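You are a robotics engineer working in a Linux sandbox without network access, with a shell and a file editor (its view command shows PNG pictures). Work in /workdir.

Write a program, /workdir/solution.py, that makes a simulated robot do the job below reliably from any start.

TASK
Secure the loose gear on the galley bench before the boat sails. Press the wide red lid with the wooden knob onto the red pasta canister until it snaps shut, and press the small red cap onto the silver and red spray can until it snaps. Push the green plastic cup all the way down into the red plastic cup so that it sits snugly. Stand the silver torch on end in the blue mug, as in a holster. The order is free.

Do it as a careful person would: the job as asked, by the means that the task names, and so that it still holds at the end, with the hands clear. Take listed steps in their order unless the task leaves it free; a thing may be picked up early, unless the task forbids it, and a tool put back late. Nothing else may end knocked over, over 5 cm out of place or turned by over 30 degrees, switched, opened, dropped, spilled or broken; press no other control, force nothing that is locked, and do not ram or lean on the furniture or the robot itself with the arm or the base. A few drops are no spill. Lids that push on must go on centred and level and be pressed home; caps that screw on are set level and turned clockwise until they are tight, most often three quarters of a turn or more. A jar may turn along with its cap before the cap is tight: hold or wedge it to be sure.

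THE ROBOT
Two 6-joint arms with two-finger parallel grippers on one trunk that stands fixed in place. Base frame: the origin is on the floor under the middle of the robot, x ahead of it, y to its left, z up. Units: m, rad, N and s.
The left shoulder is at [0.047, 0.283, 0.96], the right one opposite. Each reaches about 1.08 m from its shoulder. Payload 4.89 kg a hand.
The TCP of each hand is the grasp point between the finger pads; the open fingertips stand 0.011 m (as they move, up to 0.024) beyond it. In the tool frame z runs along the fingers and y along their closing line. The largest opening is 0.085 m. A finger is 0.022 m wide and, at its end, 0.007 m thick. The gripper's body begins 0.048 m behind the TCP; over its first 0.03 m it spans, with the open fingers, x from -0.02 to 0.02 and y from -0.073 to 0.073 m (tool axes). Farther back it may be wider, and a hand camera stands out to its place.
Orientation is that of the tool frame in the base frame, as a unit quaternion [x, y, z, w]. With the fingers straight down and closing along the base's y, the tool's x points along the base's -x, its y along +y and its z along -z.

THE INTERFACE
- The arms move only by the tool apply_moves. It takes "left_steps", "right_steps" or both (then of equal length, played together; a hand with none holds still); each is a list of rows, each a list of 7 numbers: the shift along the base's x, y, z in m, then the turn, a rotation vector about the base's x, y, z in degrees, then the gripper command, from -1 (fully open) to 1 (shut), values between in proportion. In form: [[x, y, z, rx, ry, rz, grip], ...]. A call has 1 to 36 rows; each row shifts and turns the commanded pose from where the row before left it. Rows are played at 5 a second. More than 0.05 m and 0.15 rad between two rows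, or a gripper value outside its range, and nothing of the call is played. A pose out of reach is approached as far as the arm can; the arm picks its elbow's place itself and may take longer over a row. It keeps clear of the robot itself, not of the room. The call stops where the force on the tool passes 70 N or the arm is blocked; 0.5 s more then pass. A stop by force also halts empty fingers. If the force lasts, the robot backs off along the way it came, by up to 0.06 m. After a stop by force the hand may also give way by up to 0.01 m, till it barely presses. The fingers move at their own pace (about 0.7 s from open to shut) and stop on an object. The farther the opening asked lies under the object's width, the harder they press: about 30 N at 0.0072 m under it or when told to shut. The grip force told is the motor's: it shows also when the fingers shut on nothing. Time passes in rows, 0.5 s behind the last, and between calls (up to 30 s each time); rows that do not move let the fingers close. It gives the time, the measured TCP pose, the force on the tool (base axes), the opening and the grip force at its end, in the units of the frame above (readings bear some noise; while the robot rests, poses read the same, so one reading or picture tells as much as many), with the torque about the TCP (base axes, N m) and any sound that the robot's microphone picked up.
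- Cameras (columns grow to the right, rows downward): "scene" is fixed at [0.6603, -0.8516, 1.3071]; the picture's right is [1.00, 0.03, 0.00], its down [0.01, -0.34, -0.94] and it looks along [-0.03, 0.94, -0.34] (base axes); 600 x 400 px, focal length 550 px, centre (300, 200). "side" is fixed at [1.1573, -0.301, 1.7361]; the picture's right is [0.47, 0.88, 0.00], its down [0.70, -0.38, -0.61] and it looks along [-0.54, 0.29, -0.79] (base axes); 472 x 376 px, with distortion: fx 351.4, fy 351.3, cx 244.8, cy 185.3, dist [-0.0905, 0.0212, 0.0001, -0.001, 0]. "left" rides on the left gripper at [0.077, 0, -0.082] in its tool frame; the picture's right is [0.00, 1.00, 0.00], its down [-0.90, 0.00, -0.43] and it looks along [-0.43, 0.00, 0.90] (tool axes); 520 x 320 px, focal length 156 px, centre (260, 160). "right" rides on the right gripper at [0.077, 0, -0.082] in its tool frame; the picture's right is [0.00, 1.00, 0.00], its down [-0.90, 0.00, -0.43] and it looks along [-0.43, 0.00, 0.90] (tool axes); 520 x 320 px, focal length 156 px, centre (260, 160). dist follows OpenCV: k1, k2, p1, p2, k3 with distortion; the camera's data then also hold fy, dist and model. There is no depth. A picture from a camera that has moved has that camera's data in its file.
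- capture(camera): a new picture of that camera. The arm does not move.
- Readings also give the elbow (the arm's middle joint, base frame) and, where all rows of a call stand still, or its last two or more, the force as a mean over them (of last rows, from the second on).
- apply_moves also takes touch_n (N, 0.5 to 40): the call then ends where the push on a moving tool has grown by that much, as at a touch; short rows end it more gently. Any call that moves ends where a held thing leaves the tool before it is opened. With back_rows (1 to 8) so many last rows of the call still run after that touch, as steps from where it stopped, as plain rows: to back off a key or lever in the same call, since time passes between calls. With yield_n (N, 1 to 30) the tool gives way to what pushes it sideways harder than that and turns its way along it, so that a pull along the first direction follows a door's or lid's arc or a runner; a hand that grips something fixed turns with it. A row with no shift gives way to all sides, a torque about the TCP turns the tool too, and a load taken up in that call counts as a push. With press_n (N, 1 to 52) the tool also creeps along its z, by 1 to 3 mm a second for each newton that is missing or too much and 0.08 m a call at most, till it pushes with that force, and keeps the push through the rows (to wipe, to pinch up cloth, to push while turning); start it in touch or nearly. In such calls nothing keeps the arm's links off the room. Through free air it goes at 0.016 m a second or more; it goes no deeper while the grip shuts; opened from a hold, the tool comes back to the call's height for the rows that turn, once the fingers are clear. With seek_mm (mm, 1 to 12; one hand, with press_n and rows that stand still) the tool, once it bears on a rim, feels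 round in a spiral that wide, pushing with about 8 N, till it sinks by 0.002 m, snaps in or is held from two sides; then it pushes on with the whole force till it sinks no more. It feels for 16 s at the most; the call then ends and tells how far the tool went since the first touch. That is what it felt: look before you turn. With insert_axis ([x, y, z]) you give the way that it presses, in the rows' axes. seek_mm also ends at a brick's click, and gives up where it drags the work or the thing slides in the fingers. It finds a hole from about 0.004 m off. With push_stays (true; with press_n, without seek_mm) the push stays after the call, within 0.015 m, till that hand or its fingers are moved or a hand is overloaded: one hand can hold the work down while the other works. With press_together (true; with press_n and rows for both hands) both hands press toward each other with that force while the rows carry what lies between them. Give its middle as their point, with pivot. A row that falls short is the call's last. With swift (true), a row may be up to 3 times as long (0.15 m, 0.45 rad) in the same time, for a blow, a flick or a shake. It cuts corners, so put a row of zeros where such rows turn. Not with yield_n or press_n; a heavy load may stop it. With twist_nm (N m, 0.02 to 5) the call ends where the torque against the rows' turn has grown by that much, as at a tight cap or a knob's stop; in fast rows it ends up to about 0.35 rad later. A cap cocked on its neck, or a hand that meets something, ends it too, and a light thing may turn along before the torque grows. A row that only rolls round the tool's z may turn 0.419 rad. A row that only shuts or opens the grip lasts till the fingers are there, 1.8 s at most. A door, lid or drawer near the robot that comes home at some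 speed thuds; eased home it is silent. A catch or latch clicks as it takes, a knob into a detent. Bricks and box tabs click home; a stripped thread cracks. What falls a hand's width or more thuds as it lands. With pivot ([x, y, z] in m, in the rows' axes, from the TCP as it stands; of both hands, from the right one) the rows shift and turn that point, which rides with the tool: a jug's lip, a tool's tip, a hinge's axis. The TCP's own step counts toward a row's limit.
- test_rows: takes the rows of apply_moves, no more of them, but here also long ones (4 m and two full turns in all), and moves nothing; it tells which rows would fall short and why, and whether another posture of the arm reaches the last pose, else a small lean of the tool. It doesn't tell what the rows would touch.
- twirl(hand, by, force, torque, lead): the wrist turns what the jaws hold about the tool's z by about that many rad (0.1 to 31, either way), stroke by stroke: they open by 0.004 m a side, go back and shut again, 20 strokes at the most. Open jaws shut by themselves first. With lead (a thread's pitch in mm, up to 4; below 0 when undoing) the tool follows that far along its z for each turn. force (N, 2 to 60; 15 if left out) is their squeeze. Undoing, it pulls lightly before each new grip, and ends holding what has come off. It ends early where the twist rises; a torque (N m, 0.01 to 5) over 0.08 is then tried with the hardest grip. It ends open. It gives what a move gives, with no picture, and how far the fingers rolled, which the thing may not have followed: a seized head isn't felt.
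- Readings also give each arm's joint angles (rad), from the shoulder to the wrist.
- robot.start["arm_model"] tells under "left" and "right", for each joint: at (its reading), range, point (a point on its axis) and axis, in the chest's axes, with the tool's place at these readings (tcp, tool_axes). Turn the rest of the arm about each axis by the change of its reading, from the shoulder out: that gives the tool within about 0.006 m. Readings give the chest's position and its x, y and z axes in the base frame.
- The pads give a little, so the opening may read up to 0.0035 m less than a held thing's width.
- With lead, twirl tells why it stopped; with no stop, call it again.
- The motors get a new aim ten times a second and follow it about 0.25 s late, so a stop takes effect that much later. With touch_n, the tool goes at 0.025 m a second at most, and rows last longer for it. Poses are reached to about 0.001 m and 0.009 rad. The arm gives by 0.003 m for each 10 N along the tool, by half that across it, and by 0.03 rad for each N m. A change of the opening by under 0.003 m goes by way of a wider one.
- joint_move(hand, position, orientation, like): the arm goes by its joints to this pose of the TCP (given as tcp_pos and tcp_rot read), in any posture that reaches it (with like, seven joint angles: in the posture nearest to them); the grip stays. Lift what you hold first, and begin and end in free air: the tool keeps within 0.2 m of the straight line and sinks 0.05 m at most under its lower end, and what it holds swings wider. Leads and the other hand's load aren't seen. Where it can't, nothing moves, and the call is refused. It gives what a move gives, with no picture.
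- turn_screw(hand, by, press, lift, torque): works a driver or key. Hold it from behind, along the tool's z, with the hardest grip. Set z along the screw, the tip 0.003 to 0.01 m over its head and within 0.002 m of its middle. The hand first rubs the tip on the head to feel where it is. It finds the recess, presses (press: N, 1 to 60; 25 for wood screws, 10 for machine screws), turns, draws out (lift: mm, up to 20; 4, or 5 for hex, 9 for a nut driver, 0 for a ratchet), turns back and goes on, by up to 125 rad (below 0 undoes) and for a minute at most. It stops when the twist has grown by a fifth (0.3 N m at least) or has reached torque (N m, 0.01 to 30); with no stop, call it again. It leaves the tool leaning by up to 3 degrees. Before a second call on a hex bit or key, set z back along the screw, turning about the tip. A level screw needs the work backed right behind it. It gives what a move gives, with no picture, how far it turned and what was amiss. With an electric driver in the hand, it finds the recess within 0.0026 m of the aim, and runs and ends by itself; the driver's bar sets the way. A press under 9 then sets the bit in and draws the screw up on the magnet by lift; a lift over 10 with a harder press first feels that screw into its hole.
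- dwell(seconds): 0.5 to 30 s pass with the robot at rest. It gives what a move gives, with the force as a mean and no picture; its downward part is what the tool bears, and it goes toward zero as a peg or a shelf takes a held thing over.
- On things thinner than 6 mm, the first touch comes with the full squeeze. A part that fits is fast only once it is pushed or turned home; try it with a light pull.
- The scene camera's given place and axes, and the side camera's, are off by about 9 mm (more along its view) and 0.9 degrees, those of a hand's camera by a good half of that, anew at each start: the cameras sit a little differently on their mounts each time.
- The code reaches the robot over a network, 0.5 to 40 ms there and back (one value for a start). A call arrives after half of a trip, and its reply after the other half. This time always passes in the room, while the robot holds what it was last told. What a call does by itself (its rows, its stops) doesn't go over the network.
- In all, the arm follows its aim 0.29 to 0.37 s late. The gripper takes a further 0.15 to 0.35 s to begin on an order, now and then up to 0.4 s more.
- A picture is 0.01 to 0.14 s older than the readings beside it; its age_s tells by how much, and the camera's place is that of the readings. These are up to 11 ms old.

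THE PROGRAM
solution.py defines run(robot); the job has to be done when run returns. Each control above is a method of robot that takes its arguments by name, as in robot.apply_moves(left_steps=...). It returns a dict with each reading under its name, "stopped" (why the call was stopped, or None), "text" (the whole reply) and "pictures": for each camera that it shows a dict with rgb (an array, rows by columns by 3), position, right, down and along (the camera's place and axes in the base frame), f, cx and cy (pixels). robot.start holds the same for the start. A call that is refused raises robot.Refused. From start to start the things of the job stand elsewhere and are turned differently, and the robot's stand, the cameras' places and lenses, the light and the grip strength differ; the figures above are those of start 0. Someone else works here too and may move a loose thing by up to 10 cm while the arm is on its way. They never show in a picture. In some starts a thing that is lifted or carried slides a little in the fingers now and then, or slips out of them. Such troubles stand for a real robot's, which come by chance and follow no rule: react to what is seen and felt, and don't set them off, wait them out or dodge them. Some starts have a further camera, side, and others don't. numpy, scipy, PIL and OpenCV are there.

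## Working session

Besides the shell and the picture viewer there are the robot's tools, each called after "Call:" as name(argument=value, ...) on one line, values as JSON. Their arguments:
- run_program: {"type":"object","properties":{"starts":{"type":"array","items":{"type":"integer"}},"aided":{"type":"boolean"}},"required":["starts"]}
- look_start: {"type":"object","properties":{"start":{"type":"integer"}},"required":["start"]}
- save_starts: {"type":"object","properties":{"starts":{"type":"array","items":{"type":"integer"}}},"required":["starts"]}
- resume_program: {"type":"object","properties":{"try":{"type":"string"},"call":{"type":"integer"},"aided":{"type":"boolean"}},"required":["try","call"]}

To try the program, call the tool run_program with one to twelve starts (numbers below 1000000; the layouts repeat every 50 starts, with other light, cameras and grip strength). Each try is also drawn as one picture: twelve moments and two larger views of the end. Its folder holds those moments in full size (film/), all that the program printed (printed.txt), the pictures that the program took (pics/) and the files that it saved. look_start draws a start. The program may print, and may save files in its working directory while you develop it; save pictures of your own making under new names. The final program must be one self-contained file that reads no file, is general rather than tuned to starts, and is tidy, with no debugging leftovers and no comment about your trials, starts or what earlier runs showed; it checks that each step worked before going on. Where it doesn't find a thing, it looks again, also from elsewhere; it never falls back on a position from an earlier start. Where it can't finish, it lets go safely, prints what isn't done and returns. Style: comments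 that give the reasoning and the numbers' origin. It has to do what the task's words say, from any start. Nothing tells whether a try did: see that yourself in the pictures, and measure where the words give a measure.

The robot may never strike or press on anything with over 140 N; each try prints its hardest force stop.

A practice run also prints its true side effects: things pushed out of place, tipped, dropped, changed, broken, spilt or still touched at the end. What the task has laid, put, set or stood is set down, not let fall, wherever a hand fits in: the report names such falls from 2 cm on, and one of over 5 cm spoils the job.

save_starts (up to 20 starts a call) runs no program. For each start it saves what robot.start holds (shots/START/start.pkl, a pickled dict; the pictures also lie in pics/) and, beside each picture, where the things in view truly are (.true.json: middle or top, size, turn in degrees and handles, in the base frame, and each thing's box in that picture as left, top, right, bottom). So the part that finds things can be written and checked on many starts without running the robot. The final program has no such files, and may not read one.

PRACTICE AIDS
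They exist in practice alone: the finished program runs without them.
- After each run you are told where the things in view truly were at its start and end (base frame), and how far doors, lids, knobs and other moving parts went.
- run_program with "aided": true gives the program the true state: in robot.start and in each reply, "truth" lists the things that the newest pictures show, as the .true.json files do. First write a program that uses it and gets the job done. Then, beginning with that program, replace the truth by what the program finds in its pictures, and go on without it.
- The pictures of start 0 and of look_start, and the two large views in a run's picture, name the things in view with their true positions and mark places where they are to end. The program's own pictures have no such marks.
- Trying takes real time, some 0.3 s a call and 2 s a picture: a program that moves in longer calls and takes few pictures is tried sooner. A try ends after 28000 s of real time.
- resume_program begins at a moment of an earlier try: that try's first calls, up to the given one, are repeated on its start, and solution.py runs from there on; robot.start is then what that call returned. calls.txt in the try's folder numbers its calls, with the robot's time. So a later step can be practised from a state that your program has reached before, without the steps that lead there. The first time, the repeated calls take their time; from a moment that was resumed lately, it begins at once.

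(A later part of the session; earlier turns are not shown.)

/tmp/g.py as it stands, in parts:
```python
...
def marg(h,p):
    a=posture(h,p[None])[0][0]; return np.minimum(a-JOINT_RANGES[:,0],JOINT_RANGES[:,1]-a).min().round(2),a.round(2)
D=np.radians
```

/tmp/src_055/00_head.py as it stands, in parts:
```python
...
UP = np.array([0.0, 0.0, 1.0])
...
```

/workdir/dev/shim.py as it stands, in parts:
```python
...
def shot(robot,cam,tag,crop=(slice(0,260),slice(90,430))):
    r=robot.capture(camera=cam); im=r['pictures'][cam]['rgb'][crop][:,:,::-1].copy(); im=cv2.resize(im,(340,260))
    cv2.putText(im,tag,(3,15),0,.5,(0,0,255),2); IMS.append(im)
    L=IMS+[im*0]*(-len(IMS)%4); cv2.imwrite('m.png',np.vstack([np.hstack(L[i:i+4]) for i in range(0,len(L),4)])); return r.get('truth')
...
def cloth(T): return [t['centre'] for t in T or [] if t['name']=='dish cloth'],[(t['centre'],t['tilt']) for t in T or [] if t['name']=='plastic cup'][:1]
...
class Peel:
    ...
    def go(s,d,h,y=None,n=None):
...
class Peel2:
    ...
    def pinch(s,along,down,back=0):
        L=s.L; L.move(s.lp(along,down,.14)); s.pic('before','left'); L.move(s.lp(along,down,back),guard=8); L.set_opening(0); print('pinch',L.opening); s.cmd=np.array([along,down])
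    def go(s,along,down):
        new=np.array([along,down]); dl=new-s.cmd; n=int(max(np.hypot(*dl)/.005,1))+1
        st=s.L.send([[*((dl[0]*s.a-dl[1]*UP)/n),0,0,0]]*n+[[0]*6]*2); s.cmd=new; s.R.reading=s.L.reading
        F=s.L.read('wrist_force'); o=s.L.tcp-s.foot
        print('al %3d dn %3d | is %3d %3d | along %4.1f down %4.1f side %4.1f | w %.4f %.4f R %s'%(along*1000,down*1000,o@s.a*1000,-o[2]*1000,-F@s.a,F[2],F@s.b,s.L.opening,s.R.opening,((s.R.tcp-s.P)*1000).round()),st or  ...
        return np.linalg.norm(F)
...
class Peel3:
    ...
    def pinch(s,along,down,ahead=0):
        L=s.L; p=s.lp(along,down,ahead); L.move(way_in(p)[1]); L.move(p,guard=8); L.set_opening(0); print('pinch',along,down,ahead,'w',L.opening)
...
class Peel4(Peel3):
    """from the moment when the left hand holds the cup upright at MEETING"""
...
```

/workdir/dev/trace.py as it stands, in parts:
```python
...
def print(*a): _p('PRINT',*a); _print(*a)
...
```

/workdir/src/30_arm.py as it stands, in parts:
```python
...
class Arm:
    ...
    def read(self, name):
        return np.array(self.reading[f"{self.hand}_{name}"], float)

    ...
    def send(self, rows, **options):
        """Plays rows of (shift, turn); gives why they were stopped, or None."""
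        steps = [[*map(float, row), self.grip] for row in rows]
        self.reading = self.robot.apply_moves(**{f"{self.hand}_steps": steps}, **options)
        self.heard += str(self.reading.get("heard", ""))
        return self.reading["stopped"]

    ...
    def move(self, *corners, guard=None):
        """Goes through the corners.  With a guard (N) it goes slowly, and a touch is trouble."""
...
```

```bash
cd /workdir && cat dev/shim.py dev/trace.py exp.sh build.sh tr.sh sum.py; cat /tmp/g.py; cat /tmp/cloth.py
```

```text
# ======== experiment ========
np.set_printoptions(precision=3,suppress=True,linewidth=200)
class Shim:
    def __init__(s,robot):
        s.r=robot; s.Refused=robot.Refused; s.start=dict(robot.dwell(seconds=0.5)); s.start['pictures']={h:robot.capture(camera=h)['pictures'][h] for h in HANDS}
    def __getattr__(s,n): return getattr(s.r,n)
IMS=[]; CL=[None]
def shot(robot,cam,tag,crop=(slice(0,260),slice(90,430))):
    r=robot.capture(camera=cam); im=r['pictures'][cam]['rgb'][crop][:,:,::-1].copy(); im=cv2.resize(im,(340,260))
    cv2.putText(im,tag,(3,15),0,.5,(0,0,255),2); IMS.append(im)
    L=IMS+[im*0]*(-len(IMS)%4); cv2.imwrite('m.png',np.vstack([np.hstack(L[i:i+4]) for i in range(0,len(L),4)])); return r.get('truth')
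def balls_of(arm,poses,opening):
    b=np.vstack([HAND_BALLS,finger_balls(opening)]); _,w=posture(arm.hand,poses)
    c=np.concatenate([w,poses[:,None,:3]+b[:,:3]@tool_axes(poses).transpose(0,2,1)],axis=1)
    return c,np.append([WRIST_RADIUS]*w.shape[1],b[:,3])
def pin_pose(R,L,spot,things,op=0.0):
    poses=np.array([(*spot,BENCH,y,l) for y,l in product(YAWS,LEANS)]); T=tool_axes(poses)
    poses[:,:3]-=finger_reach(op)*T[...,2]+0.011*np.sign(poses[:,4:].round(3))*T[...,0]
    cost=0
    for lift in (0,.05):
        P=raised(poses,lift); cost=cost+strain(R.hand,P,op,things,CL[0])
        c,r=balls_of(R,P,op)
        for up in (0,.05):
            c2,r2=balls_of(L,raised(L.pose,up)[None],L.opening)
            gap=(np.linalg.norm(c[:,:,None]-c2[0],axis=-1)-r[:,None]-r2).min(axis=(1,2))
            cost=cost+np.where(gap>.005,3*ramp(gap,.05,0)**2,np.inf)
    cost+=.5*poses[:,4]**2
    i=cost.argmin(); return poses[i],cost[i]
def std(k,x,y): return Thing(k,np.array([x,y,BENCH]),UP)
def do_pin(R,p,force=15):
    R.set_opening(0); back=-tool_axes(p)[:,2]; q=p.copy(); q[:3]+=back*.12+[0,0,.02]; q2=q.copy(); q2[2]=1.17; q2[:2]+=back[:2]*.1
    R.move(np.array([0.5,-0.35,1.22,*p[3:]]),q2,q,raised(p,0.02))
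    print('pin',R.push(0.04,3,0.002),R.tcp-p[:3])
    R.send([[0,0,-force*.0006/4,0,0,0]]*4+[[0]*6]*4); print(R.read('wrist_force'),R.tcp-p[:3])
def scene(green,red,canister,can,mug):
    return [std(GREEN_CUP,*green),std(RED_CUP,*red),std(CANISTER,*canister),Thing(LID,np.array([*canister,.9815]),UP),std(CAN,*can),Thing(CAP,np.array([*can,.99]),UP),std(MUG,*mug)]
S124=scene((.866,.2),(.72,-.046),(.733,-.22),(.541,.155),(.55,-.206))
S144=scene((.916,.229),(.761,-.053),(.79,-.22),(.563,.201),(.562,-.186))
S107=scene((.907,.169),(.701,-.112),(.813,-.264),(.552,.18),(.525,-.232))
def best_pin(R,L,things,d,ways):
    best=None
    for w in ways:
        spot=(things[0].foot+d*level(np.radians(w)))[:2]
        p,c=pin_pose(R,L,spot,things)
        if best is None or c<best[1]: best=p,c,w
    print('best',best); return best[0]
def do_pin(R,p,things,force=15):
    R.set_opening(0); back=-tool_axes(p)[:,2]; q=raised(p,.05)
    corners=route('right',R.pose,q,lambda P:strain("right",P,0.0,things,CL[0])); print(np.array(corners))
    R.move(*corners); R.move(raised(p,0.025),guard=4)
    print('pin',R.push(0.04,3,0.002),R.tcp-p[:3])
    R.send([[0,0,-force*.0006/4,0,0,0]]*4+[[0]*6]*4); print(R.read('wrist_force'),R.tcp-p[:3])
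def clutter_of(s):
    import pickle; C=Clutter.__new__(Clutter); C.heights=pickle.load(open('/workdir/dev/clutter.pkl','rb'))[str(s)]; return C
def regrasp(L,cup,yaw,lean):
    L.set_opening(.085); L.move(raised(L.pose,.06)); g=np.array([*cup.at(.088),np.radians(yaw),np.radians(lean)])
    L.move(raised(g,.06)); L.move(g,guard=4); L.set_opening(0); L.hold(cup); print('grasp',L.opening,L.read('grasp_force'))
def pose_for(L,foot,tilt,yaw,lean0):
    p=np.array([0,0,0,np.radians(yaw),np.radians(lean0+tilt)]); p[:3]=foot-tool_axes(p)@L.held.foot; return p
def low_grasp(L,S,cup,ways,h=.028):
    poses=np.array([(*cup.at(h),np.radians(y),l) for y in ways for l in LEANS])
    c=sum(strain(L.hand,raised(poses,u),.085,S,CL[0],handled=[cup]) for u in (0,.04))
    i=c.argsort()[:4]; print([(np.degrees(poses[k,3:]).round(),round(c[k],2)) for k in i]); return poses[i[0]]
S222=scene((.84,.209),(.73,-.13),(.778,-.293),(.505,.248),(.498,-.24))
def cloth(T): return [t['centre'] for t in T or [] if t['name']=='dish cloth'],[(t['centre'],t['tilt']) for t in T or [] if t['name']=='plastic cup'][:1]
class _H:
    def __init__(s,h): s.hand=h
def pin_for(Lposes,spot,things):
    poses=np.array([(*spot,BENCH,y,l) for y,l in product(YAWS,LEANS)]); T=tool_axes(poses)
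    poses[:,:3]-=finger_reach(0)*T[...,2]+0.011*np.sign(poses[:,4:].round(3))*T[...,0]
    cost=sum(strain('right',raised(poses,u),0,things,CL[0]) for u in (0,.05))
    c,r=balls_of(_H('right'),poses,0); c2,r2=balls_of(_H('left'),Lposes,.073)
    for cc in c2:
        gap=(np.linalg.norm(c[:,:,None]-cc,axis=-1)-r[:,None]-r2).min(axis=(1,2)); cost=cost+np.where(gap>.003,ramp(gap,.05,0)**2,np.inf)
    cost+=.3*poses[:,4]**2; i=cost.argmin(); return poses[i],cost[i]
def laid_pose(cup,g,tilt,way,s,h=.031):
    held=in_tool(cup,g); p=g.copy(); p[4]+=np.radians(tilt); p[:3]=cup.foot+[0,0,h*abs(np.sin(np.radians(tilt)))+.003]+s*level(np.radians(way))-tool_axes(p)@held.foot; return p
def peel(robot,L,R,below=.035,lyaw=-120,pics=3,top=.16,gap=.004):
    p=L.pose; q=np.array([.62,.1,1.33,np.radians(lyaw),p[4]])
    L.move(raised(p,.22),q)
    foot=q[:3]-.092*UP; u=level(np.radians(60))
    def rp(d,h): return np.array([*(foot-d*u+h*UP),np.radians(60),np.radians(90)])
    def both(tag,cam='left'):
        T=shot(robot,cam,tag,(slice(20,320),slice(90,430))); c,g=cloth(T)
        print(tag,'cloth',c and (np.array(c[0])-foot),'cup',g and (np.array(g[0][0])-foot,g[0][1]))
    R.set_opening(.085); R.move(np.array([.5,-.25,1.3,np.radians(60),np.radians(45)]),rp(.14,-below)); both('before','right')
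    R.move(rp(.005,-below),guard=8); R.set_opening(0); both('shut','right'); print(R.opening)
    way=[(.03,-below),(.045,-below+.008),(.055,-.015)]+[(.0287+.08*min(h,.1)+gap+.024,h) for h in np.arange(0,top,.0125)]
    for k,(d,h) in enumerate(way):
        st=R.follow(np.vstack([between(R.pose,rp(d,h),[.34,.67,1]),rp(d,h),rp(d,h)])); F=R.read('wrist_force')
        print('%3d %3d  out %.1f up %.1f  w %.4f %.4f L %s'%(d*1000,h*1000,F@u,-F[2],R.opening,R.reading['left_gripper_width'],((np.array(R.reading['left_tcp_pos'])-q[:3])*1000).round()),st or '')
        if k%pics==pics-1: both('%d'%(h*1000))
        if np.linalg.norm(F)>35: break
    R.follow(R.path([rp(.18,h)]),touch_n=10); print(R.read('wrist_force')); both('end'); both('end','right')
    return rp
def rows_of(arm,poses):
    places=np.vstack([arm.tcp,poses[:,:3]]); tools=Rotation.from_matrix(np.concatenate([arm.tool[None],tool_axes(poses)]))
    return [[*map(float,r),arm.grip] for r in np.c_[np.diff(places,axis=0),(tools[1:]*tools[:-1].inv()).as_rotvec(degrees=True)]]
class Peel:
    def __init__(s,robot,lyaw=-120,below=.063,z=1.33):
        s.robot=robot=Shim(robot); s.L,s.R=L,R=Arm(robot,'left'),Arm(robot,'right'); L.grip=1.0
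        p=L.pose; s.q=q=np.array([.62,.1,z,np.radians(lyaw),p[4]])
        L.move(raised(p,.22),q); s.foot=q[:3]-.092*UP; s.u=level(np.radians(60))
        R.set_opening(.085); R.move(np.array([.5,-.25,1.3,np.radians(60),np.radians(45)]),s.rp(.14,-below))
        R.move(s.rp(-.005,-below),guard=8); R.set_opening(0); print('pinch',R.opening)
        s.cmd=np.array([-.005,-below,lyaw]); s.L.reading=R.reading
    def rp(s,d,h): return np.array([*(s.foot-d*s.u+h*UP),np.radians(60),np.radians(90)])
    def lp(s,y): return np.array([*s.q[:3],np.radians(y),s.q[4]])
    def go(s,d,h,y=None,n=None):
        # commanded increments, so that a standing load is kept
        new=np.array([d,h,s.cmd[2] if y is None else y]); dl=new-s.cmd
        n=n or int(max(np.hypot(*dl[:2])/.006,abs(dl[2])/7,2))+1
        r=[[*map(float,(-dl[0]*s.u+dl[1]*UP)/n),0,0,0,1.]]*n+[[0]*6+[1.]]*2
        l=[[0,0,0,0,0,float(dl[2]/n),1.]]*n+[[0]*6+[1.]]*2
        s.L.reading=s.R.reading=rd=s.robot.apply_moves(left_steps=l,right_steps=r); s.cmd=new
        F=s.R.read('wrist_force'); s.F=F; o=s.R.tcp-s.foot
        print('d %3d h %3d yaw %4d | is %3d %3d | out %4.1f up %4.1f side %4.1f | w %.4f %.4f L %s'%(d*1000,h*1000,new[2],-o@s.u*1000,o[2]*1000,F@s.u,-F[2],F@np.cross(UP,s.u),s.R.opening,s.L.opening,((s.L.tcp-s.q[:3])*1000).round()),rd['stopped'] or '')
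        return np.linalg.norm(F)
    def pic(s,tag,cam='left'):
        T=shot(s.robot,cam,tag,(slice(20,320),slice(90,430))); c,g=cloth(T)
        print('   ',tag,'cloth',c and (np.array(c[0])-s.foot),'cup',g and (np.array(g[0][0])-s.foot,g[0][1]))
D=np.radians
class Peel2:
    def __init__(s,robot,hold=.035,deep=.014,P=(.55,0,1.22),lean=0):
        s.robot=robot=Shim(robot); s.L,s.R=L,R=Arm(robot,'left'),Arm(robot,'right'); L.grip=1.0
        s.P=P=np.array(P); foot=P-hold*UP; p=L.pose; s.a=a=level(D(45)); s.b=level(D(-45)); s.hold=hold
        L.move(raised(p,.22),np.array([*(foot+.092*UP),D(-45),p[4]]))
        def rp(d): return np.array([*(P+d*a),D(45),D(90)])
        R.set_opening(.085); R.move(np.array([.42,-.3,1.25,D(45),D(45)]),rp(-.09)); s.pic('near','right')
        print(R.follow(R.path([rp(deep)]),touch_n=2.5),(R.tcp-P)@a); R.set_opening(0); print('side grasp',R.opening)
        L.set_opening(.085); L.move(raised(L.pose,.04),np.array([.42,.28,1.28,D(-45),D(45)])); s.pic('taken','right')
        R.move(np.array([*P,D(45),D(lean)])); s.pic('level','right')
        s.foot=P-hold*a+deep*UP
    def lp(s,along,down,back=0): return np.array([*(s.foot+along*s.a-down*UP-back*s.b),D(-45),D(90)])
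    def pinch(s,along,down,back=0):
        L=s.L; L.move(s.lp(along,down,.14)); s.pic('before','left'); L.move(s.lp(along,down,back),guard=8); L.set_opening(0); print('pinch',L.opening); s.cmd=np.array([along,down])
    def go(s,along,down):
        new=np.array([along,down]); dl=new-s.cmd; n=int(max(np.hypot(*dl)/.005,1))+1
        st=s.L.send([[*((dl[0]*s.a-dl[1]*UP)/n),0,0,0]]*n+[[0]*6]*2); s.cmd=new; s.R.reading=s.L.reading
        F=s.L.read('wrist_force'); o=s.L.tcp-s.foot
        print('al %3d dn %3d | is %3d %3d | along %4.1f down %4.1f side %4.1f | w %.4f %.4f R %s'%(along*1000,down*1000,o@s.a*1000,-o[2]*1000,-F@s.a,F[2],F@s.b,s.L.opening,s.R.opening,((s.R.tcp-s.P)*1000).round()),st or '')
        return np.linalg.norm(F)
    def pic(s,tag,cam='right'):
        T=shot(s.robot,cam,tag,(slice(20,320),slice(90,430))); c,g=cloth(T)
        print('   ',tag,'cloth',c and (np.array(c[0])-s.P),'cup',g and (np.array(g[0][0])-s.P,g[0][1]))
class Peel3:
    def __init__(s,robot):
        s.robot=robot=Shim(robot); s.L,s.R=Arm(robot,'left'),Arm(robot,'right'); s.R.grip=1.0
        s.a,s.b,s.foot=level(D(45)),level(D(-45)),PEELING.copy(); s.lean=75
    def lp(s,along,down,ahead=0): return np.array([*(s.foot+along*s.a-down*UP+ahead*s.b),D(-45),D(s.lean)])
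    def pinch(s,along,down,ahead=0):
        L=s.L; p=s.lp(along,down,ahead); L.move(way_in(p)[1]); L.move(p,guard=8); L.set_opening(0); print('pinch',along,down,ahead,'w',L.opening)
    def out(s):
        L=s.L; L.set_opening(.085); L.move(way_in(L.pose)[1])
    def go(s,along,down,ahead=0,guard=6):
        st=s.L.follow(s.L.path([s.lp(along,down,ahead)]),touch_n=guard); s.R.reading=s.L.reading
        F=s.L.read('wrist_force'); o=s.L.tcp-s.foot
        print(' to %3d %3d | is %3d %3d | along %4.1f down %4.1f side %4.1f | w %.4f %.4f'%(along*1000,down*1000,o@s.a*1000,-o[2]*1000,-F@s.a,F[2],F@s.b,s.L.opening,s.R.opening),(st or '')[30:60])
        return st
    def pic(s,tag,cam='right'):
        T=shot(s.robot,cam,tag,(slice(20,320),slice(90,430))); c,g=cloth(T); M=np.array([s.a,-UP,s.b])
        print('   ',tag,'cloth',c and (M@(np.array(c[0])-s.foot)*1000).round(),'cup',g and ((M@(np.array(g[0][0])-s.foot)*1000).round(),g[0][1]))
class Peel4(Peel3):
    """from the moment when the left hand holds the cup upright at MEETING"""
    def __init__(s,robot,h=.035,back=0.001,most=.04):
        super().__init__(robot); L,R=s.L,s.R; L.grip=1.0; R.set_opening(.085)
        P=MEETING+h*UP
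        def rp(d): return np.array([*(P+d*s.a),D(45),D(90)])
        R.move(*way_in(rp(0.012))); st=R.follow(R.path([rp(most)]),touch_n=2); d=(R.tcp-P)@s.a; print('touch',bool(st),'%.4f'%d); s.pic('in')
        if st: R.move(rp(d-back))
        R.set_opening(0); d=(R.tcp-P)@s.a; print('deep %.4f'%d,'w',R.opening,'f',R.read('grasp_force'),R.read('wrist_force')); s.pic('shut')
        L.set_opening(.085); L.reading=R.robot.dwell(seconds=.5); L.move(*way_in(L.pose)[::-1]); R.reading=L.reading; print('w',R.opening)
        R.move(np.array([*(s.foot+h*s.a-d*UP),D(45),0])); s.pic('level')
        L.move(*way_in(s.lp(0,.12))); s.pic('level','left')

# ======== development only ========
import pickle as _pk, time as _tm, traceback as _tb, functools as _ft
np.set_printoptions(precision=1,suppress=True,linewidth=200)
class _Log:
    def __init__(s,robot):
        s.r=robot; s.start=robot.start; s.Refused=robot.Refused; s.log=[('start',{},s.pack(robot.start))]; s.truth=[]; s.clock=0
    def pack(s,rep):
        rep=dict(rep)
        if rep.get('pictures'): rep['pictures']={c:{**p,'rgb':cv2.imencode('.png',p['rgb'])[1]} for c,p in rep['pictures'].items() if c in HANDS}
        return rep
    def __getattr__(s,name):
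        def f(**kw):
            rep=getattr(s.r,name)(**kw); s.log.append((name,kw,s.pack(rep)))
            if 'clock' in rep: s.clock=rep['clock']
            if name=='capture': s.truth=rep.get('truth') or []
            if name=='apply_moves' and ('seek_mm' in kw or rep['stopped'] or rep.get('heard') or 'touch_n' in kw and kw['touch_n']!=4):
                h='left' if 'left_steps' in kw else 'right'
                _p('move',h,'SEEK' if 'seek_mm' in kw else kw.get('touch_n'),'z %.4f'%rep[h+'_tcp_pos'][2],'F',rep[h+'_wrist_force'],'w',rep[h+'_gripper_width'],rep.get('heard',''),str(rep['stopped'])[:60])
            return rep
        return f
_R=None; _OUT=[]
def _p(*a): _OUT.append('%3d %5.1f '%(len(_R.log)-1,_R.clock)+' '.join(map(str,a)))
def _true(kind,near):
    best=None
    for t in _R.truth:
        n=t['name']
        ok={LID:n=='lid' and max(t['size'])>.1 and t['size'][0]<.12,CAP:n=='lid' and abs(t['size'][0]-.066)<.003,CAN:n=='penetrating oil can',CANISTER:n=='canister',TORCH:n=='torch',MUG:n=='mug blue',RED_CUP:n=='plastic cup',GREEN_CUP:n=='plastic cup'}[kind]
        if ok:
            c=np.array(t['centre'] if 'centre' in t else t['top'])
            if best is None or np.linalg.norm(c-near)<np.linalg.norm(best[0]-near): best=c,t.get('tilt')
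    return best
def _err(th):
    t=_true(th.kind,th.middle)
    return '%s at %s'%(th.kind.name,(th.middle*1000).round())+(' err %s tilt %.1f/%s'%((th.middle-t[0])*1000,np.degrees(np.arccos(min(th.axis[2],1))),t[1]) if t else '')
def _wrap(name,after):
    f=getattr(Galley,name)
    def g(self,*a,**k):
        r=f(self,*a,**k); after(self,r,*a); return r
    setattr(Galley,name,g)
_fit=fit; _LAST=[0]
_FITS=[None]
def fit(*a,**k):
    r=_fit(*a,**k); _LAST.append(r[0][1] if r else 0); _FITS[0]=r; return r
_cov=covering
def covering(*a):
    r=_cov(*a); _p('  covering %.2f'%r); return r
_best=best_of; _BEST=[]
def best_of(c,*a,**k):
    import sys
    r=_best(c,*a,**k); who=sys._getframe(1).f_code.co_name; _BEST.append(r)
    if who=='inspect' or who=='find' and r[1]>.33: _p(' ',who,r[0] and _err(r[0]),r[0] and r[0].axis,'%.2f'%r[1])
    return r
_wrap('survey',lambda s,r:_p('cams',*[a.camera.error*1000 for a in s.arms]))
_wrap('confirm',lambda s,r,k,v:_p('confirm',_err(s.things[k]),'n',len(v.shows(s.things[k])[0]),'sup %.2f'%_LAST[-1]))
_refit=refit; _RF=[None]
def refit(*a,**k):
    import sys
    n=len(_BEST); r=_refit(*a,**k); _RF[0]=(r,' '.join('%.2f'%b[1] for b in _BEST[n:]))
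    if sys._getframe(1).f_code.co_name=='inspect': _p('  target',_err(r[0]),'%.2f'%r[1],_RF[0][1])
    return r
def _ml(s,r,a,v):
    (t,u),alt=_RF[0]
    _p('load',_err(a.load),'held',a.held.foot*1000,'seen',t and (t.middle-a.load.middle)@a.tool*1000,'%.2f [%s]'%(u,alt),'w',a.opening)
_wrap('measure_load',_ml)
def _before(name,fn):
    f=getattr(Galley,name)
    def g(self,*a,**k):
        fn(self,*a); return f(self,*a,**k)
    setattr(Galley,name,g)
_before('take',lambda s,j,a,g:_p('TAKE',j.kind.name,a.hand,g[:3]*1000,np.degrees(g[3:])))
_before('set_down',lambda s,j,a,g:_p('SETDOWN',g.middle*1000,g.axis))
_before('press',lambda s,j:_p('PRESS'))
_before('let_go',lambda s,j,a,t:_p('letgo',a.tcp*1000,np.degrees(a.pose[3:]),'foot-goal',(a.load.foot-t.foot)*1000,'f',a.read('grasp_force')))
_wrap('inspect',lambda s,r,j:_p('inspect',s.done(j),j.kind in s.things and (s.things[j.kind].foot-s.things[j.target].at(j.seat))*1000))
def _cl():
    c=[t['centre'] for t in _R.truth if t['name']=='dish cloth']; return c and np.array(c[0])*1000
_before('hand_over',lambda s,g,t,*a:_p('HANDOVER',g.hand))
_before('peel',lambda s,a,h,p,d:_p('PEEL',d))
_before('lay_cloth',lambda s,a:_p('LAY w',a.opening,'tcp',a.tcp*1000,'cloth',_cl()))
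_before('withdraw',lambda s,a:_p('withdraw',a.hand,a.tcp*1000,np.degrees(a.pose[3:]),'w',[b.opening for b in s.arms],'F',a.read('wrist_force')))
_wrap('tidy_cloth',lambda s,r:_p('TIDY',r))
_cp=cloth_place
def cloth_place(*a):
    r=_cp(*a); _p('cloth_place',r is not None and r[:2]*1000,'true',_cl()); return r
_ca=cloth_at
def cloth_at(view,point):
    r=_ca(view,point); _p('cloth_at',r,'%.3f'%pick(view.colours['blue'],view.project(point+0.01*np.array(list(product(range(-3,4),repeat=3))))).mean(),'true',_cl(),'point',point*1000); return r
_STATE={}
def _st(s,v,a): _STATE[len(_R.log)-1]=dict(hand=a.hand,err=a.camera.error.copy(),opening=a.opening,held=a.held and a.held.kind.name,clutter=None,things=[(t.kind.name,t.foot,t.axis) for t in v.things])
_wrap('look',_st)
_print=print
def print(*a): _p('PRINT',*a); _print(*a)
_run=run
def run(robot):
    global _R
    _R=_Log(robot); t=_tm.process_time()
    try: _run(_R)
    except Exception: _p(_tb.format_exc()); _print(_tb.format_exc())
    finally:
        import resource; _p('cpu %.0f rss %d'%(_tm.process_time()-t,resource.getrusage(resource.RUSAGE_SELF).ru_maxrss/1000))
        _pk.dump((_R.log,_STATE),open('log.pkl','wb')); open('trace.txt','w').write('\n'.join(_OUT)+'\n')
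#!/bin/bash
cd /workdir; cat src/*.py dev/shim.py - > solution.py
#!/bin/bash
cd /workdir; cat src/*.py > solution.py
[ "$1" = final ] || cat dev/trace.py >> solution.py
python3 -m pyflakes solution.py 2>/dev/null | head; python3 -c "import ast;ast.parse(open('solution.py').read())"; wc -l solution.py
#!/bin/bash
# tr.sh START from to
f=$(ls -d /workdir/runs/*_start$1 | tail -1)/trace.txt; [ -n "$4" ] && f=/workdir/runs/$4_start$1/trace.txt
awk -v a=${2:-0} -v b=${3:-9999} '$1+0>=a && $1+0<=b' $f | sed -E 's/stopped in row ([0-9]+) \((left|right) hand\): the /r\1 /; s/force on the tool ch[^ ]*( [a-z0-9.]+){0,6}/touch/; s/Beginning again: //; s/; the commanded.*//; s/ +/ /g; s/\[ /[/g; s/\. / /g; s/\.\]/]/g; s/canister lid/lid/; s/spray can cap/cap/; s/pasta //' | cut -c1-170
#!/usr/bin/env python3
# sum.py [run prefix] : one line per try
import glob,sys,re,os
runs=sorted(glob.glob('/workdir/runs/*'))
pre=sys.argv[1] if len(sys.argv)>1 else os.path.basename(runs[-1])[:3]
for d in sorted(glob.glob(f'/workdir/runs/{pre}_*')):
    if not os.path.exists(d+'/trace.txt'): print(d,'no trace'); continue
    out=[]
    for l in open(d+'/trace.txt'):
        w=l.split()
        if len(w)<3: continue
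        if w[2]=='TAKE': out.append('| %s:%s'%(w[0],re.search(r'TAKE (.*?) (left|right)',l).group(1).split()[-1]+'/'+re.search(r'(left|right)',l).group(1)[0].upper()))
        elif w[2] in('SETDOWN','PRESS','HANDOVER','PEEL','LAY'): out.append(w[2])
        elif w[2]=='TIDY': out.append('TIDY'+w[3][0])
        elif w[2]=='move':
            for s in('SEEK','snap','pop','thud'):
                if s in l: out.append(s)
        elif w[2]=='PRINT': out.append('<%s:%s>'%(w[0],re.sub(r'stopped in row \d+ \(\w+ hand\): |; the commanded.*|Beginning again: |the \w+ arm was stopped: ','',l.split('PRINT')[1].strip())[:60].replace('the ','').replace('force on tool changed by as much as was asked','touch')))
        elif w[2]=='inspect' and w[3] in('True','False'): out.append(w[3][0]+re.sub(r'\s+',' ',''.join(l.split(w[3])[1:])).strip().replace('[ ','[').replace(' ]',']'))
        elif w[2]=='cpu': out.append('| %ss cpu %s'%(w[1],w[3]))
        elif 'Traceback' in l: out.append('CRASH')
    print(os.path.basename(d),' '.join(out))
exec(open('/workdir/solution.py').read().split('# ======== ')[0]); exec(open('/workdir/dev/shim.py').read())
def gap(lp,lo,rp,ro):
    c,r=balls_of(_H('left'),lp[None],lo); c2,r2=balls_of(_H('right'),rp[None],ro)
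    return (np.linalg.norm(c[0][:,None]-c2[0],axis=-1)-r[:,None]-r2).min()
def marg(h,p):
    a=posture(h,p[None])[0][0]; return np.minimum(a-JOINT_RANGES[:,0],JOINT_RANGES[:,1]-a).min().round(2),a.round(2)
D=np.radians
import pickle,glob,sys
for d in sorted(glob.glob('runs/*_start*')):
    try: L=pickle.load(open(d+'/log.pkl','rb'))
    except Exception: continue
    if isinstance(L,tuple): L=L[0]
    seen=[]
    for i,e in enumerate(L):
        if not isinstance(e,tuple): break
        for t in e[2].get('truth') or []:
            if t['name']=='dish cloth': seen.append((i,t))
    if seen:
        a,b=seen[0],seen[-1]
        print(d[5:],len(L),a[0],a[1].get('centre'),a[1].get('size'),'->',b[0],b[1].get('centre'),b[1].get('size'))
```

```bash
cd /workdir && cat > /tmp/k1.py <<'E'
exec(open('/tmp/g.py').read())
for P in [(.55,-.1,1.29),(.65,-.1,1.29),(.7,-.1,1.25),(.75,0,1.25)]:
  for y in (45,0,-45,-90,-135,-160,-180,135,180):
    print(P,y,[ (l,marg('right',np.array([*P,D(y),D(l)]))[0],marg('right',np.array([*P,D(y),D(l)]))[1][5]) for l in (0,-45,-90)])
E
python3 /tmp/k1.py | sed 's/np.float64//g' | head -40; cat runs/060_start244/printed.txt | head -60
```

```text
(0.55, -0.1, 1.29) 45 [(0, (0.63), (-0.44)), (-45, (nan), (-0.24)), (-90, (nan), (-0.0))]
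(0.55, -0.1, 1.29) 0 [(0, (0.63), (0.35)), (-45, (nan), (0.19)), (-90, (nan), (0.0))]
(0.55, -0.1, 1.29) -45 [(0, (0.63), (1.13)), (-45, (0.38), (0.72)), (-90, (0.25), (0.0))]
(0.55, -0.1, 1.29) -90 [(0, (0.63), (1.92)), (-45, (0.44), (1.61)), (-90, (-0.23), (0.0))]
(0.55, -0.1, 1.29) -135 [(0, (0.2), (2.7)), (-45, (0.22), (2.68)), (-90, (-0.24), (3.14))]
(0.55, -0.1, 1.29) -160 [(0, (-0.24), (3.14)), (-45, (-0.24), (3.14)), (-90, (-0.24), (3.14))]
(0.55, -0.1, 1.29) -180 [(0, (0.11), (-2.79)), (-45, (0.12), (-2.78)), (-90, (-0.24), (-3.14))]
(0.55, -0.1, 1.29) 135 [(0, (0.63), (-2.01)), (-45, (0.45), (-1.78)), (-90, (-0.32), (-3.14))]
(0.55, -0.1, 1.29) 180 [(0, (0.11), (-2.79)), (-45, (0.12), (-2.78)), (-90, (-0.24), (-3.14))]
(0.65, -0.1, 1.29) 45 [(0, (0.17), (-0.49)), (-45, (nan), (-0.28)), (-90, (nan), (-0.0))]
(0.65, -0.1, 1.29) 0 [(0, (0.17), (0.3)), (-45, (nan), (0.17)), (-90, (nan), (0.0))]
(0.65, -0.1, 1.29) -45 [(0, (0.17), (1.08)), (-45, (nan), (0.7)), (-90, (nan), (0.0))]
(0.65, -0.1, 1.29) -90 [(0, (0.17), (1.87)), (-45, (0.44), (1.61)), (-90, (-0.25), (0.0))]
(0.65, -0.1, 1.29) -135 [(0, (0.17), (2.65)), (-45, (0.25), (2.65)), (-90, (-0.24), (3.14))]
(0.65, -0.1, 1.29) -160 [(0, (-0.19), (3.09)), (-45, (-0.19), (3.09)), (-90, (-0.24), (3.14))]
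(0.65, -0.1, 1.29) -180 [(0, (0.05), (-2.85)), (-45, (0.05), (-2.85)), (-90, (-0.24), (-3.14))]
(0.65, -0.1, 1.29) 135 [(0, (0.17), (-2.06)), (-45, (0.47), (-1.9)), (-90, (-0.24), (-3.14))]
(0.65, -0.1, 1.29) 180 [(0, (0.05), (-2.85)), (-45, (0.05), (-2.85)), (-90, (-0.24), (-3.14))]
(0.7, -0.1, 1.25) 45 [(0, (0.11), (-0.51)), (-45, (nan), (-0.3)), (-90, (nan), (-0.0))]
(0.7, -0.1, 1.25) 0 [(0, (0.11), (0.28)), (-45, (nan), (0.16)), (-90, (nan), (0.0))]
(0.7, -0.1, 1.25) -45 [(0, (0.11), (1.06)), (-45, (nan), (0.7)), (-90, (nan), (0.0))]
(0.7, -0.1, 1.25) -90 [(0, (0.11), (1.85)), (-45, (0.44), (1.6)), (-90, (-0.26), (0.0))]
(0.7, -0.1, 1.25) -135 [(0, (0.11), (2.63)), (-45, (0.26), (2.64)), (-90, (-0.24), (3.14))]
(0.7, -0.1, 1.25) -160 [(0, (-0.17), (3.07)), (-45, (-0.17), (3.07)), (-90, (-0.24), (3.14))]
(0.7, -0.1, 1.25) -180 [(0, (0.03), (-2.87)), (-45, (0.02), (-2.88)), (-90, (-0.24), (-3.14))]
(0.7, -0.1, 1.25) 135 [(0, (0.11), (-2.08)), (-45, (0.48), (-1.96)), (-90, (-0.24), (-3.14))]
(0.7, -0.1, 1.25) 180 [(0, (0.03), (-2.87)), (-45, (0.02), (-2.88)), (-90, (-0.24), (-3.14))]
(0.75, 0, 1.25) 45 [(0, (nan), (-0.41)), (-45, (nan), (-0.24)), (-90, (nan), (-0.0))]
(0.75, 0, 1.25) 0 [(0, (nan), (0.38)), (-45, (nan), (0.23)), (-90, (nan), (0.0))]
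(0.75, 0, 1.25) -45 [(0, (nan), (1.17)), (-45, (nan), (0.82)), (-90, (nan), (0.0))]
(0.75, 0, 1.25) -90 [(0, (nan), (1.95)), (-45, (0.45), (1.8)), (-90, (-0.29), (3.14))]
(0.75, 0, 1.25) -135 [(0, (nan), (2.74)), (-45, (0.14), (2.76)), (-90, (-0.24), (3.14))]
(0.75, 0, 1.25) -160 [(0, (nan), (-3.11)), (-45, (-0.21), (-3.11)), (-90, (-0.24), (-3.14))]
(0.75, 0, 1.25) -180 [(0, (nan), (-2.76)), (-45, (0.11), (-2.79)), (-90, (-0.24), (-3.14))]
(0.75, 0, 1.25) 135 [(0, (nan), (-1.98)), (-45, (0.06), (-1.85)), (-90, (-0.24), (-3.14))]
(0.75, 0, 1.25) 180 [(0, (nan), (-2.76)), (-45, (0.11), (-2.79)), (-90, (-0.24), (-3.14))]
touch True 0.0161
    in cloth [ 158.  151. -110.] cup (array([ 141.,   33., -105.]), 1)
deep 0.0144 w 0.0654 f 41.4 [-0.1 -0.7 -0.4]
    shut cloth [ 158.  151. -110.] cup (array([ 141.,   33., -105.]), 1)
w 0.0661
    level cloth [-8. 85. -2.] cup (array([45., -2., -1.]), 90)
    level cloth [-6. 86. -1.] cup (array([45., -2.,  0.]), 90)
pinch 0 0.15 0 w 0.0028
 to   0 190 | is   0 170 | along -0.4 down  0.3 side -0.4 | w 0.0023 0.0661 the force on the tool changed 
    taut cloth [-1. 95.  7.] cup (array([45.,  0.,  0.]), 88)
 to  20  85 | is  19  84 | along  0.2 down -0.7 side -0.1 | w 0.0023 0.0661 
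 to  80  80 | is  80  80 | along  0.8 down  0.4 side  1.1 | w 0.0023 0.0661 
 to 105  55 | is 105  54 | along -0.1 down -0.5 side -0.4 | w 0.0023 0.0661 
    105 cloth [57. 47. -0.] cup (array([45.,  0.,  0.]), 88)
 to 120  48 | is 118  48 | along  1.8 down -1.2 side  0.6 | w 0.0023 0.0661 
    120 cloth [64. 43.  1.] cup (array([46., -1., -1.]), 88)
 to 135  45 | is 134  45 | along  6.2 down -0.8 side -1.1 | w 0.0027 0.0661 
    135 cloth [70. 41. -1.] cup (array([47., -1.,  0.]), 87)
 to 150  42 | is 146  42 | along 14.3 down -2.3 side -1.3 | w 0.0031 0.0661 
    150 cloth [76. 39. -1.] cup (array([49., -2.,  0.]), 87)
 to 170  40 | is 156  40 | along 10.3 down -1.3 side -1.5 | w 0.0038 0.0661 the force on the tool changed 
    170 cloth [83. 38. -1.] cup (array([54., -2.,  1.]), 85)
 to 110  70 | is 113  69 | along  0.1 down  0.0 side  0.3 | w 0.0028 0.0661 
 to  30  85 | is  29  86 | along  0.8 down -0.4 side -0.3 | w 0.0028 0.0661 
 to   0 170 | is   0 170 | along -0.8 down  0.6 side -0.2 | w 0.0028 0.0661 
    out cloth [10. 95.  0.] cup (array([52., -2.,  0.]), 85)
pinch 0 0.16 0 w 0.0024
 to   0 200 | is   0 179 | along -0.2 down  1.5 side -0.2 | w 0.0024 0.0654 the force on the tool changed 
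    taut cloth [  4. 103.   7.] cup (array([52.,  0.,  1.]), 84)
 to  20  85 | is  19  84 | along  0.4 down  0.4 side  0.3 | w 0.0024 0.0661 
 to  80  80 | is  80  80 | along  0.5 down  0.1 side -0.4 | w 0.0024 0.0661 
 to 105  55 | is 104  54 | along  0.8 down -1.3 side -0.0 | w 0.0024 0.0661 
    105 cloth [65. 48.  1.] cup (array([52., -1.,  1.]), 84)
 to 120  48 | is 119  48 | along  0.2 down -0.6 side  0.1 | w 0.0024 0.0661 
    120 cloth [72. 44.  3.] cup (array([52., -1.,  1.]), 84)
 to 135  45 | is 135  44 | along  1.9 down  0.0 side  0.2 | w 0.0024 0.0661 
    135 cloth [78. 42.  1.] cup (array([53., -1.,  1.]), 84)
 to 150  42 | is 147  41 | along  9.0 down -2.4 side  0.2 | w 0.0024 0.0661 
    150 cloth [83. 39. -0.] cup (array([54., -2.,  1.]), 84)
 to 170  40 | is 167  41 | along 13.7 down -1.2 side -0.3 | w 0.0029 0.0651 
    170 cloth [96. 39.  1.] cup (array([59., -2.,  1.]), 76)
 to 190  37 | is 190  36 | along 11.4 down -2.1 side  1.2 | w 0.0029 0.0644 
    190 cloth [113.  40.   6.] cup (array([62., -2.,  1.]), 69)
 to 210  35 | is 212  34 | along  2.5 down  0.4 side  0.4 | w 0.0026 0.0631 
    210 cloth [141.  40.   6.] cup (array([64., -1.,  1.]), 58)
 to 240  30 | is 240  29 | along  5.7 down  0.0 side -0.2 | w 0.0026 0.0631 
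    240 cloth [165.  30.   6.] cup (array([65., -1., -0.]), 58)
 to 270  30 | is 270  29 | along  1.6 down -0.9 side -0.1 | w 0.0026 0.0631 
    270 cloth [201.  26.   7.] cup (array([64., -1.,  1.]), 58)
 to 300  30 | is 300  30 | along -0.1 down -1.3 side  0.2 | w 0.0026 0.0631 
    300 cloth [276.  64. -13.] cup (array([64., -1.,  1.]), 58)
```

```bash
cd /workdir && ./exp.sh <<'E'
def run(robot):
    P=Peel4(robot,.035,.001); L,R=P.L,P.R
    L.move(np.array([.42,.3,1.25,D(-45),D(75)])); R.reading=L.reading
    def pic(tag):
        T=shot(P.robot,'right',tag,(slice(20,320),slice(90,430))); c,g=cloth(T)
        print(tag,'cloth',c and ((np.array(c[0])-R.tcp)*1000).round(),'cup',g and (((np.array(g[0][0])-R.tcp)*1000).round(),g[0][1]),R.read('wrist_force'),R.opening)
    q=np.array([.55,-.1,1.29,D(-45),0]); R.move(q); pic('0')
    for l in (-45,-70,-90):
        q[4]=D(l); R.move(q); pic(str(l))
    for k in range(3):
        print(R.send([[0,0,.03,0,0,0],[0,0,-.03,0,0,0]]*5)); pic('shake')
    for k in range(2):
        print(R.send([[0,0,-.06,0,0,0],[0,0,.06,0,0,0]]*5,swift=True)); pic('swift')
E
```

```text
(no output)
```

Call:
resume_program(try="057_start244", call=136, aided=true)

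```text
start 244: the program ran to its end; ended at 375 s after 36 calls; force stops 0; side effects: beaker is still touched; dish cloth is still touched; picture: runs/061_start244/film.png
truly, at the start (base frame, m): canister middle [0.789, -0.22, 0.927], turned 144.0 degrees; penetrating oil can middle [0.563, 0.201, 0.941], turned 150.0 degrees; plastic cup middle [0.916, 0.229, 0.911], turned -151.0 degrees; spare beaker top [0.761, -0.053, 0.864], turned -178.0 degrees; torch middle [0.653, 0.003, 0.882], turned 92.0 degrees; mug blue top [0.563, -0.186, 0.864], turned 92.0 degrees; enamel mug middle [0.562, -0.171, 0.9], turned 92.0 degrees
truly, at the end (base frame, m): canister middle [0.789, -0.22, 0.927], turned 144.0 degrees; penetrating oil can middle [0.563, 0.201, 0.941], turned 149.0 degrees; plastic cup middle [0.559, -0.112, 1.275], turned 13.0 degrees; spare beaker top [0.761, -0.053, 0.864], turned -178.0 degrees; torch middle [0.564, -0.189, 0.946], turned 110.0 degrees; dish cloth middle [0.54, -0.079, 1.257]; lid middle [0.563, 0.201, 1.013], turned -111.0 degrees; lid middle [0.789, -0.22, 1.003], turned -80.0 degrees; enamel mug middle [0.562, -0.171, 0.9], turned 92.0 degrees; plastic cup middle [0.761, -0.053, 0.91], turned -178.0 degrees
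touch True 0.0160
    in cloth [ 158.  151. -110.] cup (array([ 141.,   33., -106.]), 1)
deep 0.0151 w 0.0655 f 41.0 [ 1.4 -3.   0.2]
    shut cloth [ 158.  151. -111.] cup (array([ 141.,   33., -106.]), 2)
w 0.0663
    level cloth [-8. 86. -2.] cup (array([45.,  0.,  0.]), 90)
    level cloth [-6. 87. -1.] cup (array([45.,  0.,  0.]), 90)
0 cloth [-27.  30. -72.] cup (array([ 8., -7., 15.]), 90) [-0.1 -0.2 -1.3] 0.0663
-45 cloth [-23.  30. -43.] cup (array([ 13., -13.,   3.]), 135) [-0.2 -0.3 -0.7] 0.0663
-70 cloth [-22.  29. -29.] cup (array([ 13., -12.,  -5.]), 160) [ 0.   0.1 -1.2] 0.0663
-90 cloth [-16.  26. -22.] cup (array([ 11., -11., -11.]), 179) [ 0.   0.  -0.7] 0.0663
None
shake cloth [-12.  23. -25.] cup (array([ 11., -10., -11.]), 178) [ 0.5 -0.2 -0.4] 0.0663
None
shake cloth [ -9.  22. -29.] cup (array([ 12., -11., -13.]), 176) [ 0.3 -0.7 -1.1] 0.0651
None
shake cloth [ -9.  23. -30.] cup (array([ 12., -11., -14.]), 176) [ 0.3  0.2 -0.6] 0.0651
None
swift cloth [ -9.  21. -30.] cup (array([ 12., -11., -14.]), 176) [-0.5  0.1 -0.6] 0.0651
None
swift cloth [ -8.  22. -34.] cup (array([ 11., -11., -16.]), 172) [ 0.1  0.3 -0.1] 0.0644
```

View /workdir/runs/061_start244/m.png

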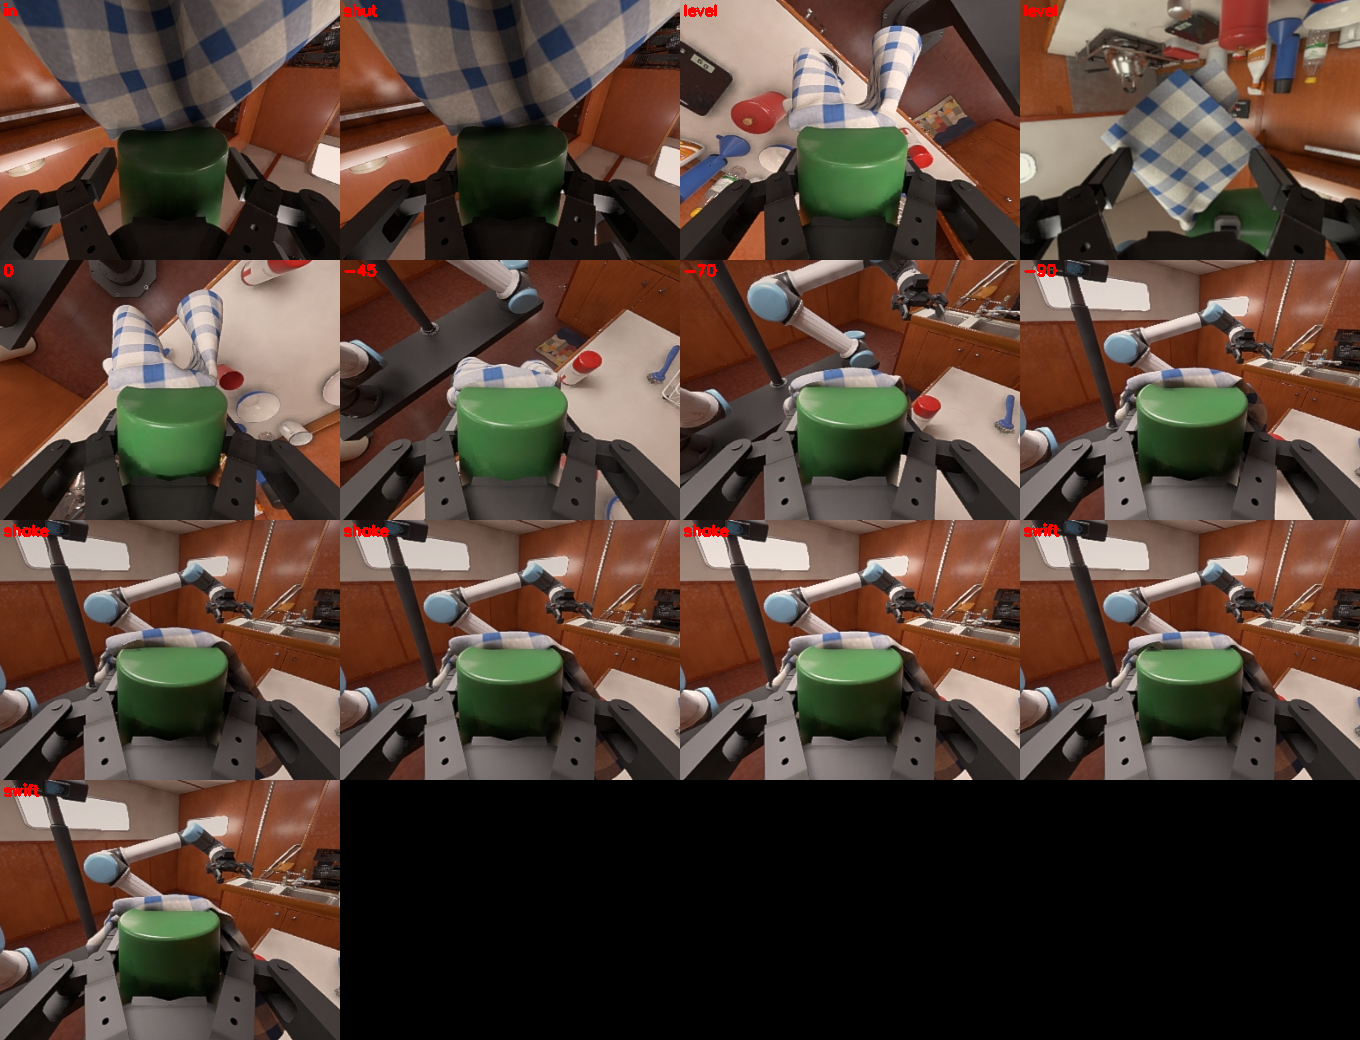

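View /workdir/runs/061_start244/film.png

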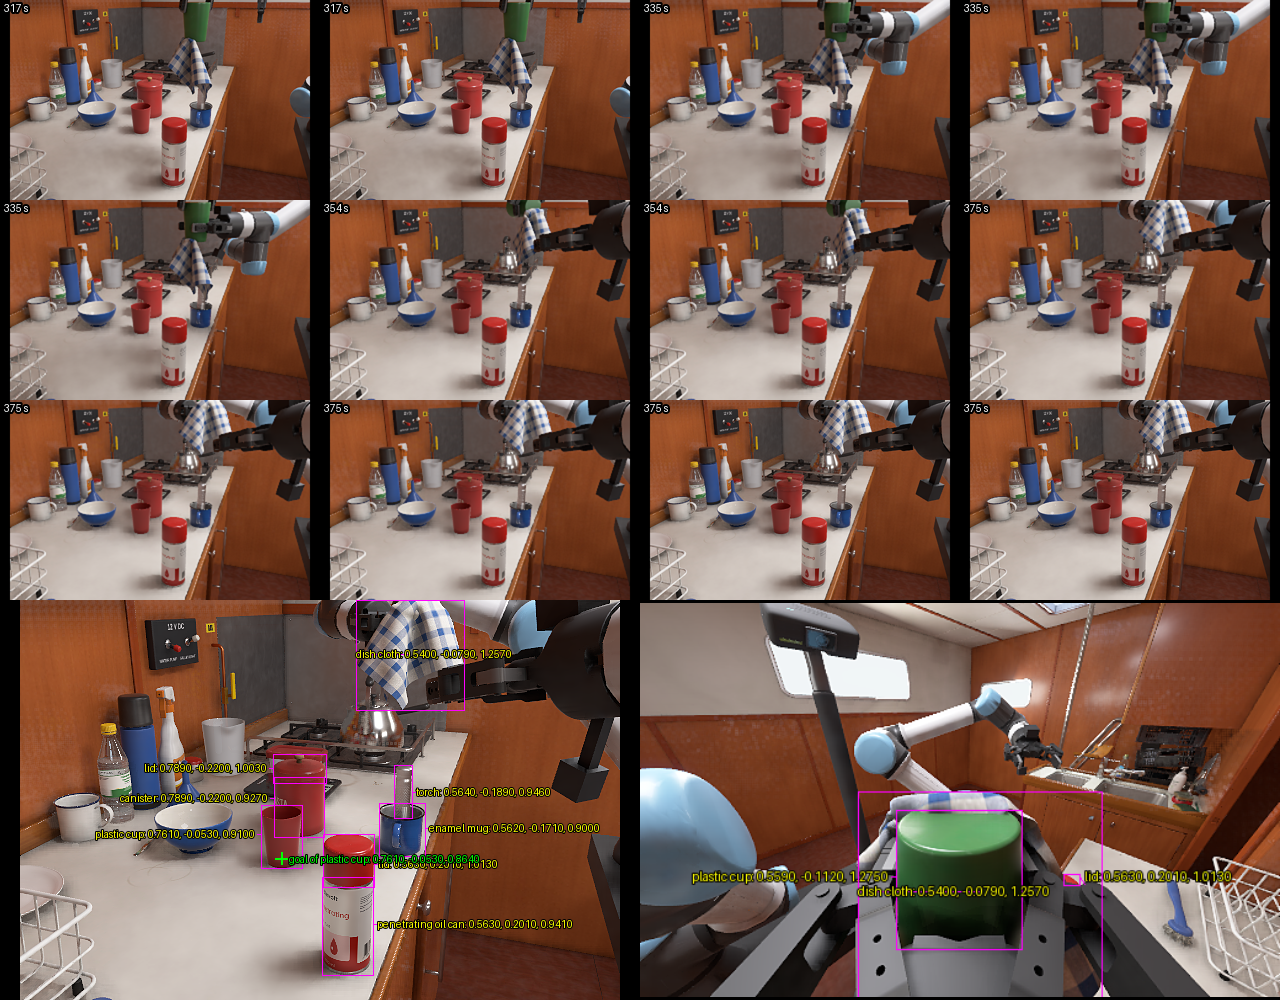

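```bash
cd /workdir && cat >> dev/shim.py <<'E'
class Peel5(Peel4):
    def pic(s,tag,cam='right'):
        T=shot(s.robot,cam,tag,(slice(40,190),slice(160,360))); c,g=cloth(T); M=np.array([s.a,-UP,s.b])
        print('   ',tag,'cloth',c and (M@(np.array(c[0])-s.foot)*1000).round(),'cup',g and ((M@(np.array(g[0][0])-s.foot)*1000).round(),g[0][1]))
    def report(s,tag,st):
        s.R.reading=s.L.reading; F=s.L.read('wrist_force'); o=s.L.tcp-s.foot
        print(' %s | is %3d %3d %3d | along %4.1f down %4.1f side %4.1f | w %.4f %.4f'%(tag,o@s.a*1000,-o[2]*1000,o@s.b*1000,-F@s.a,F[2],F@s.b,s.L.opening,s.R.opening),(st or '')[30:70])
    def tug(s,ang,force,amp=.012,n=4,step=.006):
        way=np.cos(D(ang))*s.a-np.sin(D(ang))*UP; k=max(int(amp/step),1)
        rows=([[*(-step*s.b),0,0,0]]*(2*k)+[[*(step*s.b),0,0,0]]*(2*k))*n if amp else [[0]*6]*(4*k*n)
        st=s.L.send(rows[:36],press_n=force,insert_axis=[float(v) for v in way]); s.report('tug %d %g'%(ang,force),st)
E
./exp.sh <<'E'
def run(robot):
    P=Peel5(robot,.035,.001); L,R=P.L,P.R
    P.pinch(0,.085,0)
    P.go(0,.2,0,3); P.pic('3N')
    P.tug(90,5); P.pic('5N')
    P.tug(90,5); P.pic('5N')
    r=-(L.tcp-P.foot)[2]-.028
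    for ang in (60,35,20):
        P.go((r-.01)*np.cos(D(ang)),.028+(r-.01)*np.sin(D(ang)),0,6)
        for k in range(2 if ang>20 else 5):
            P.tug(ang if ang>20 else 5,6)
        P.pic(str(ang))
E
```

```text
(no output)
```

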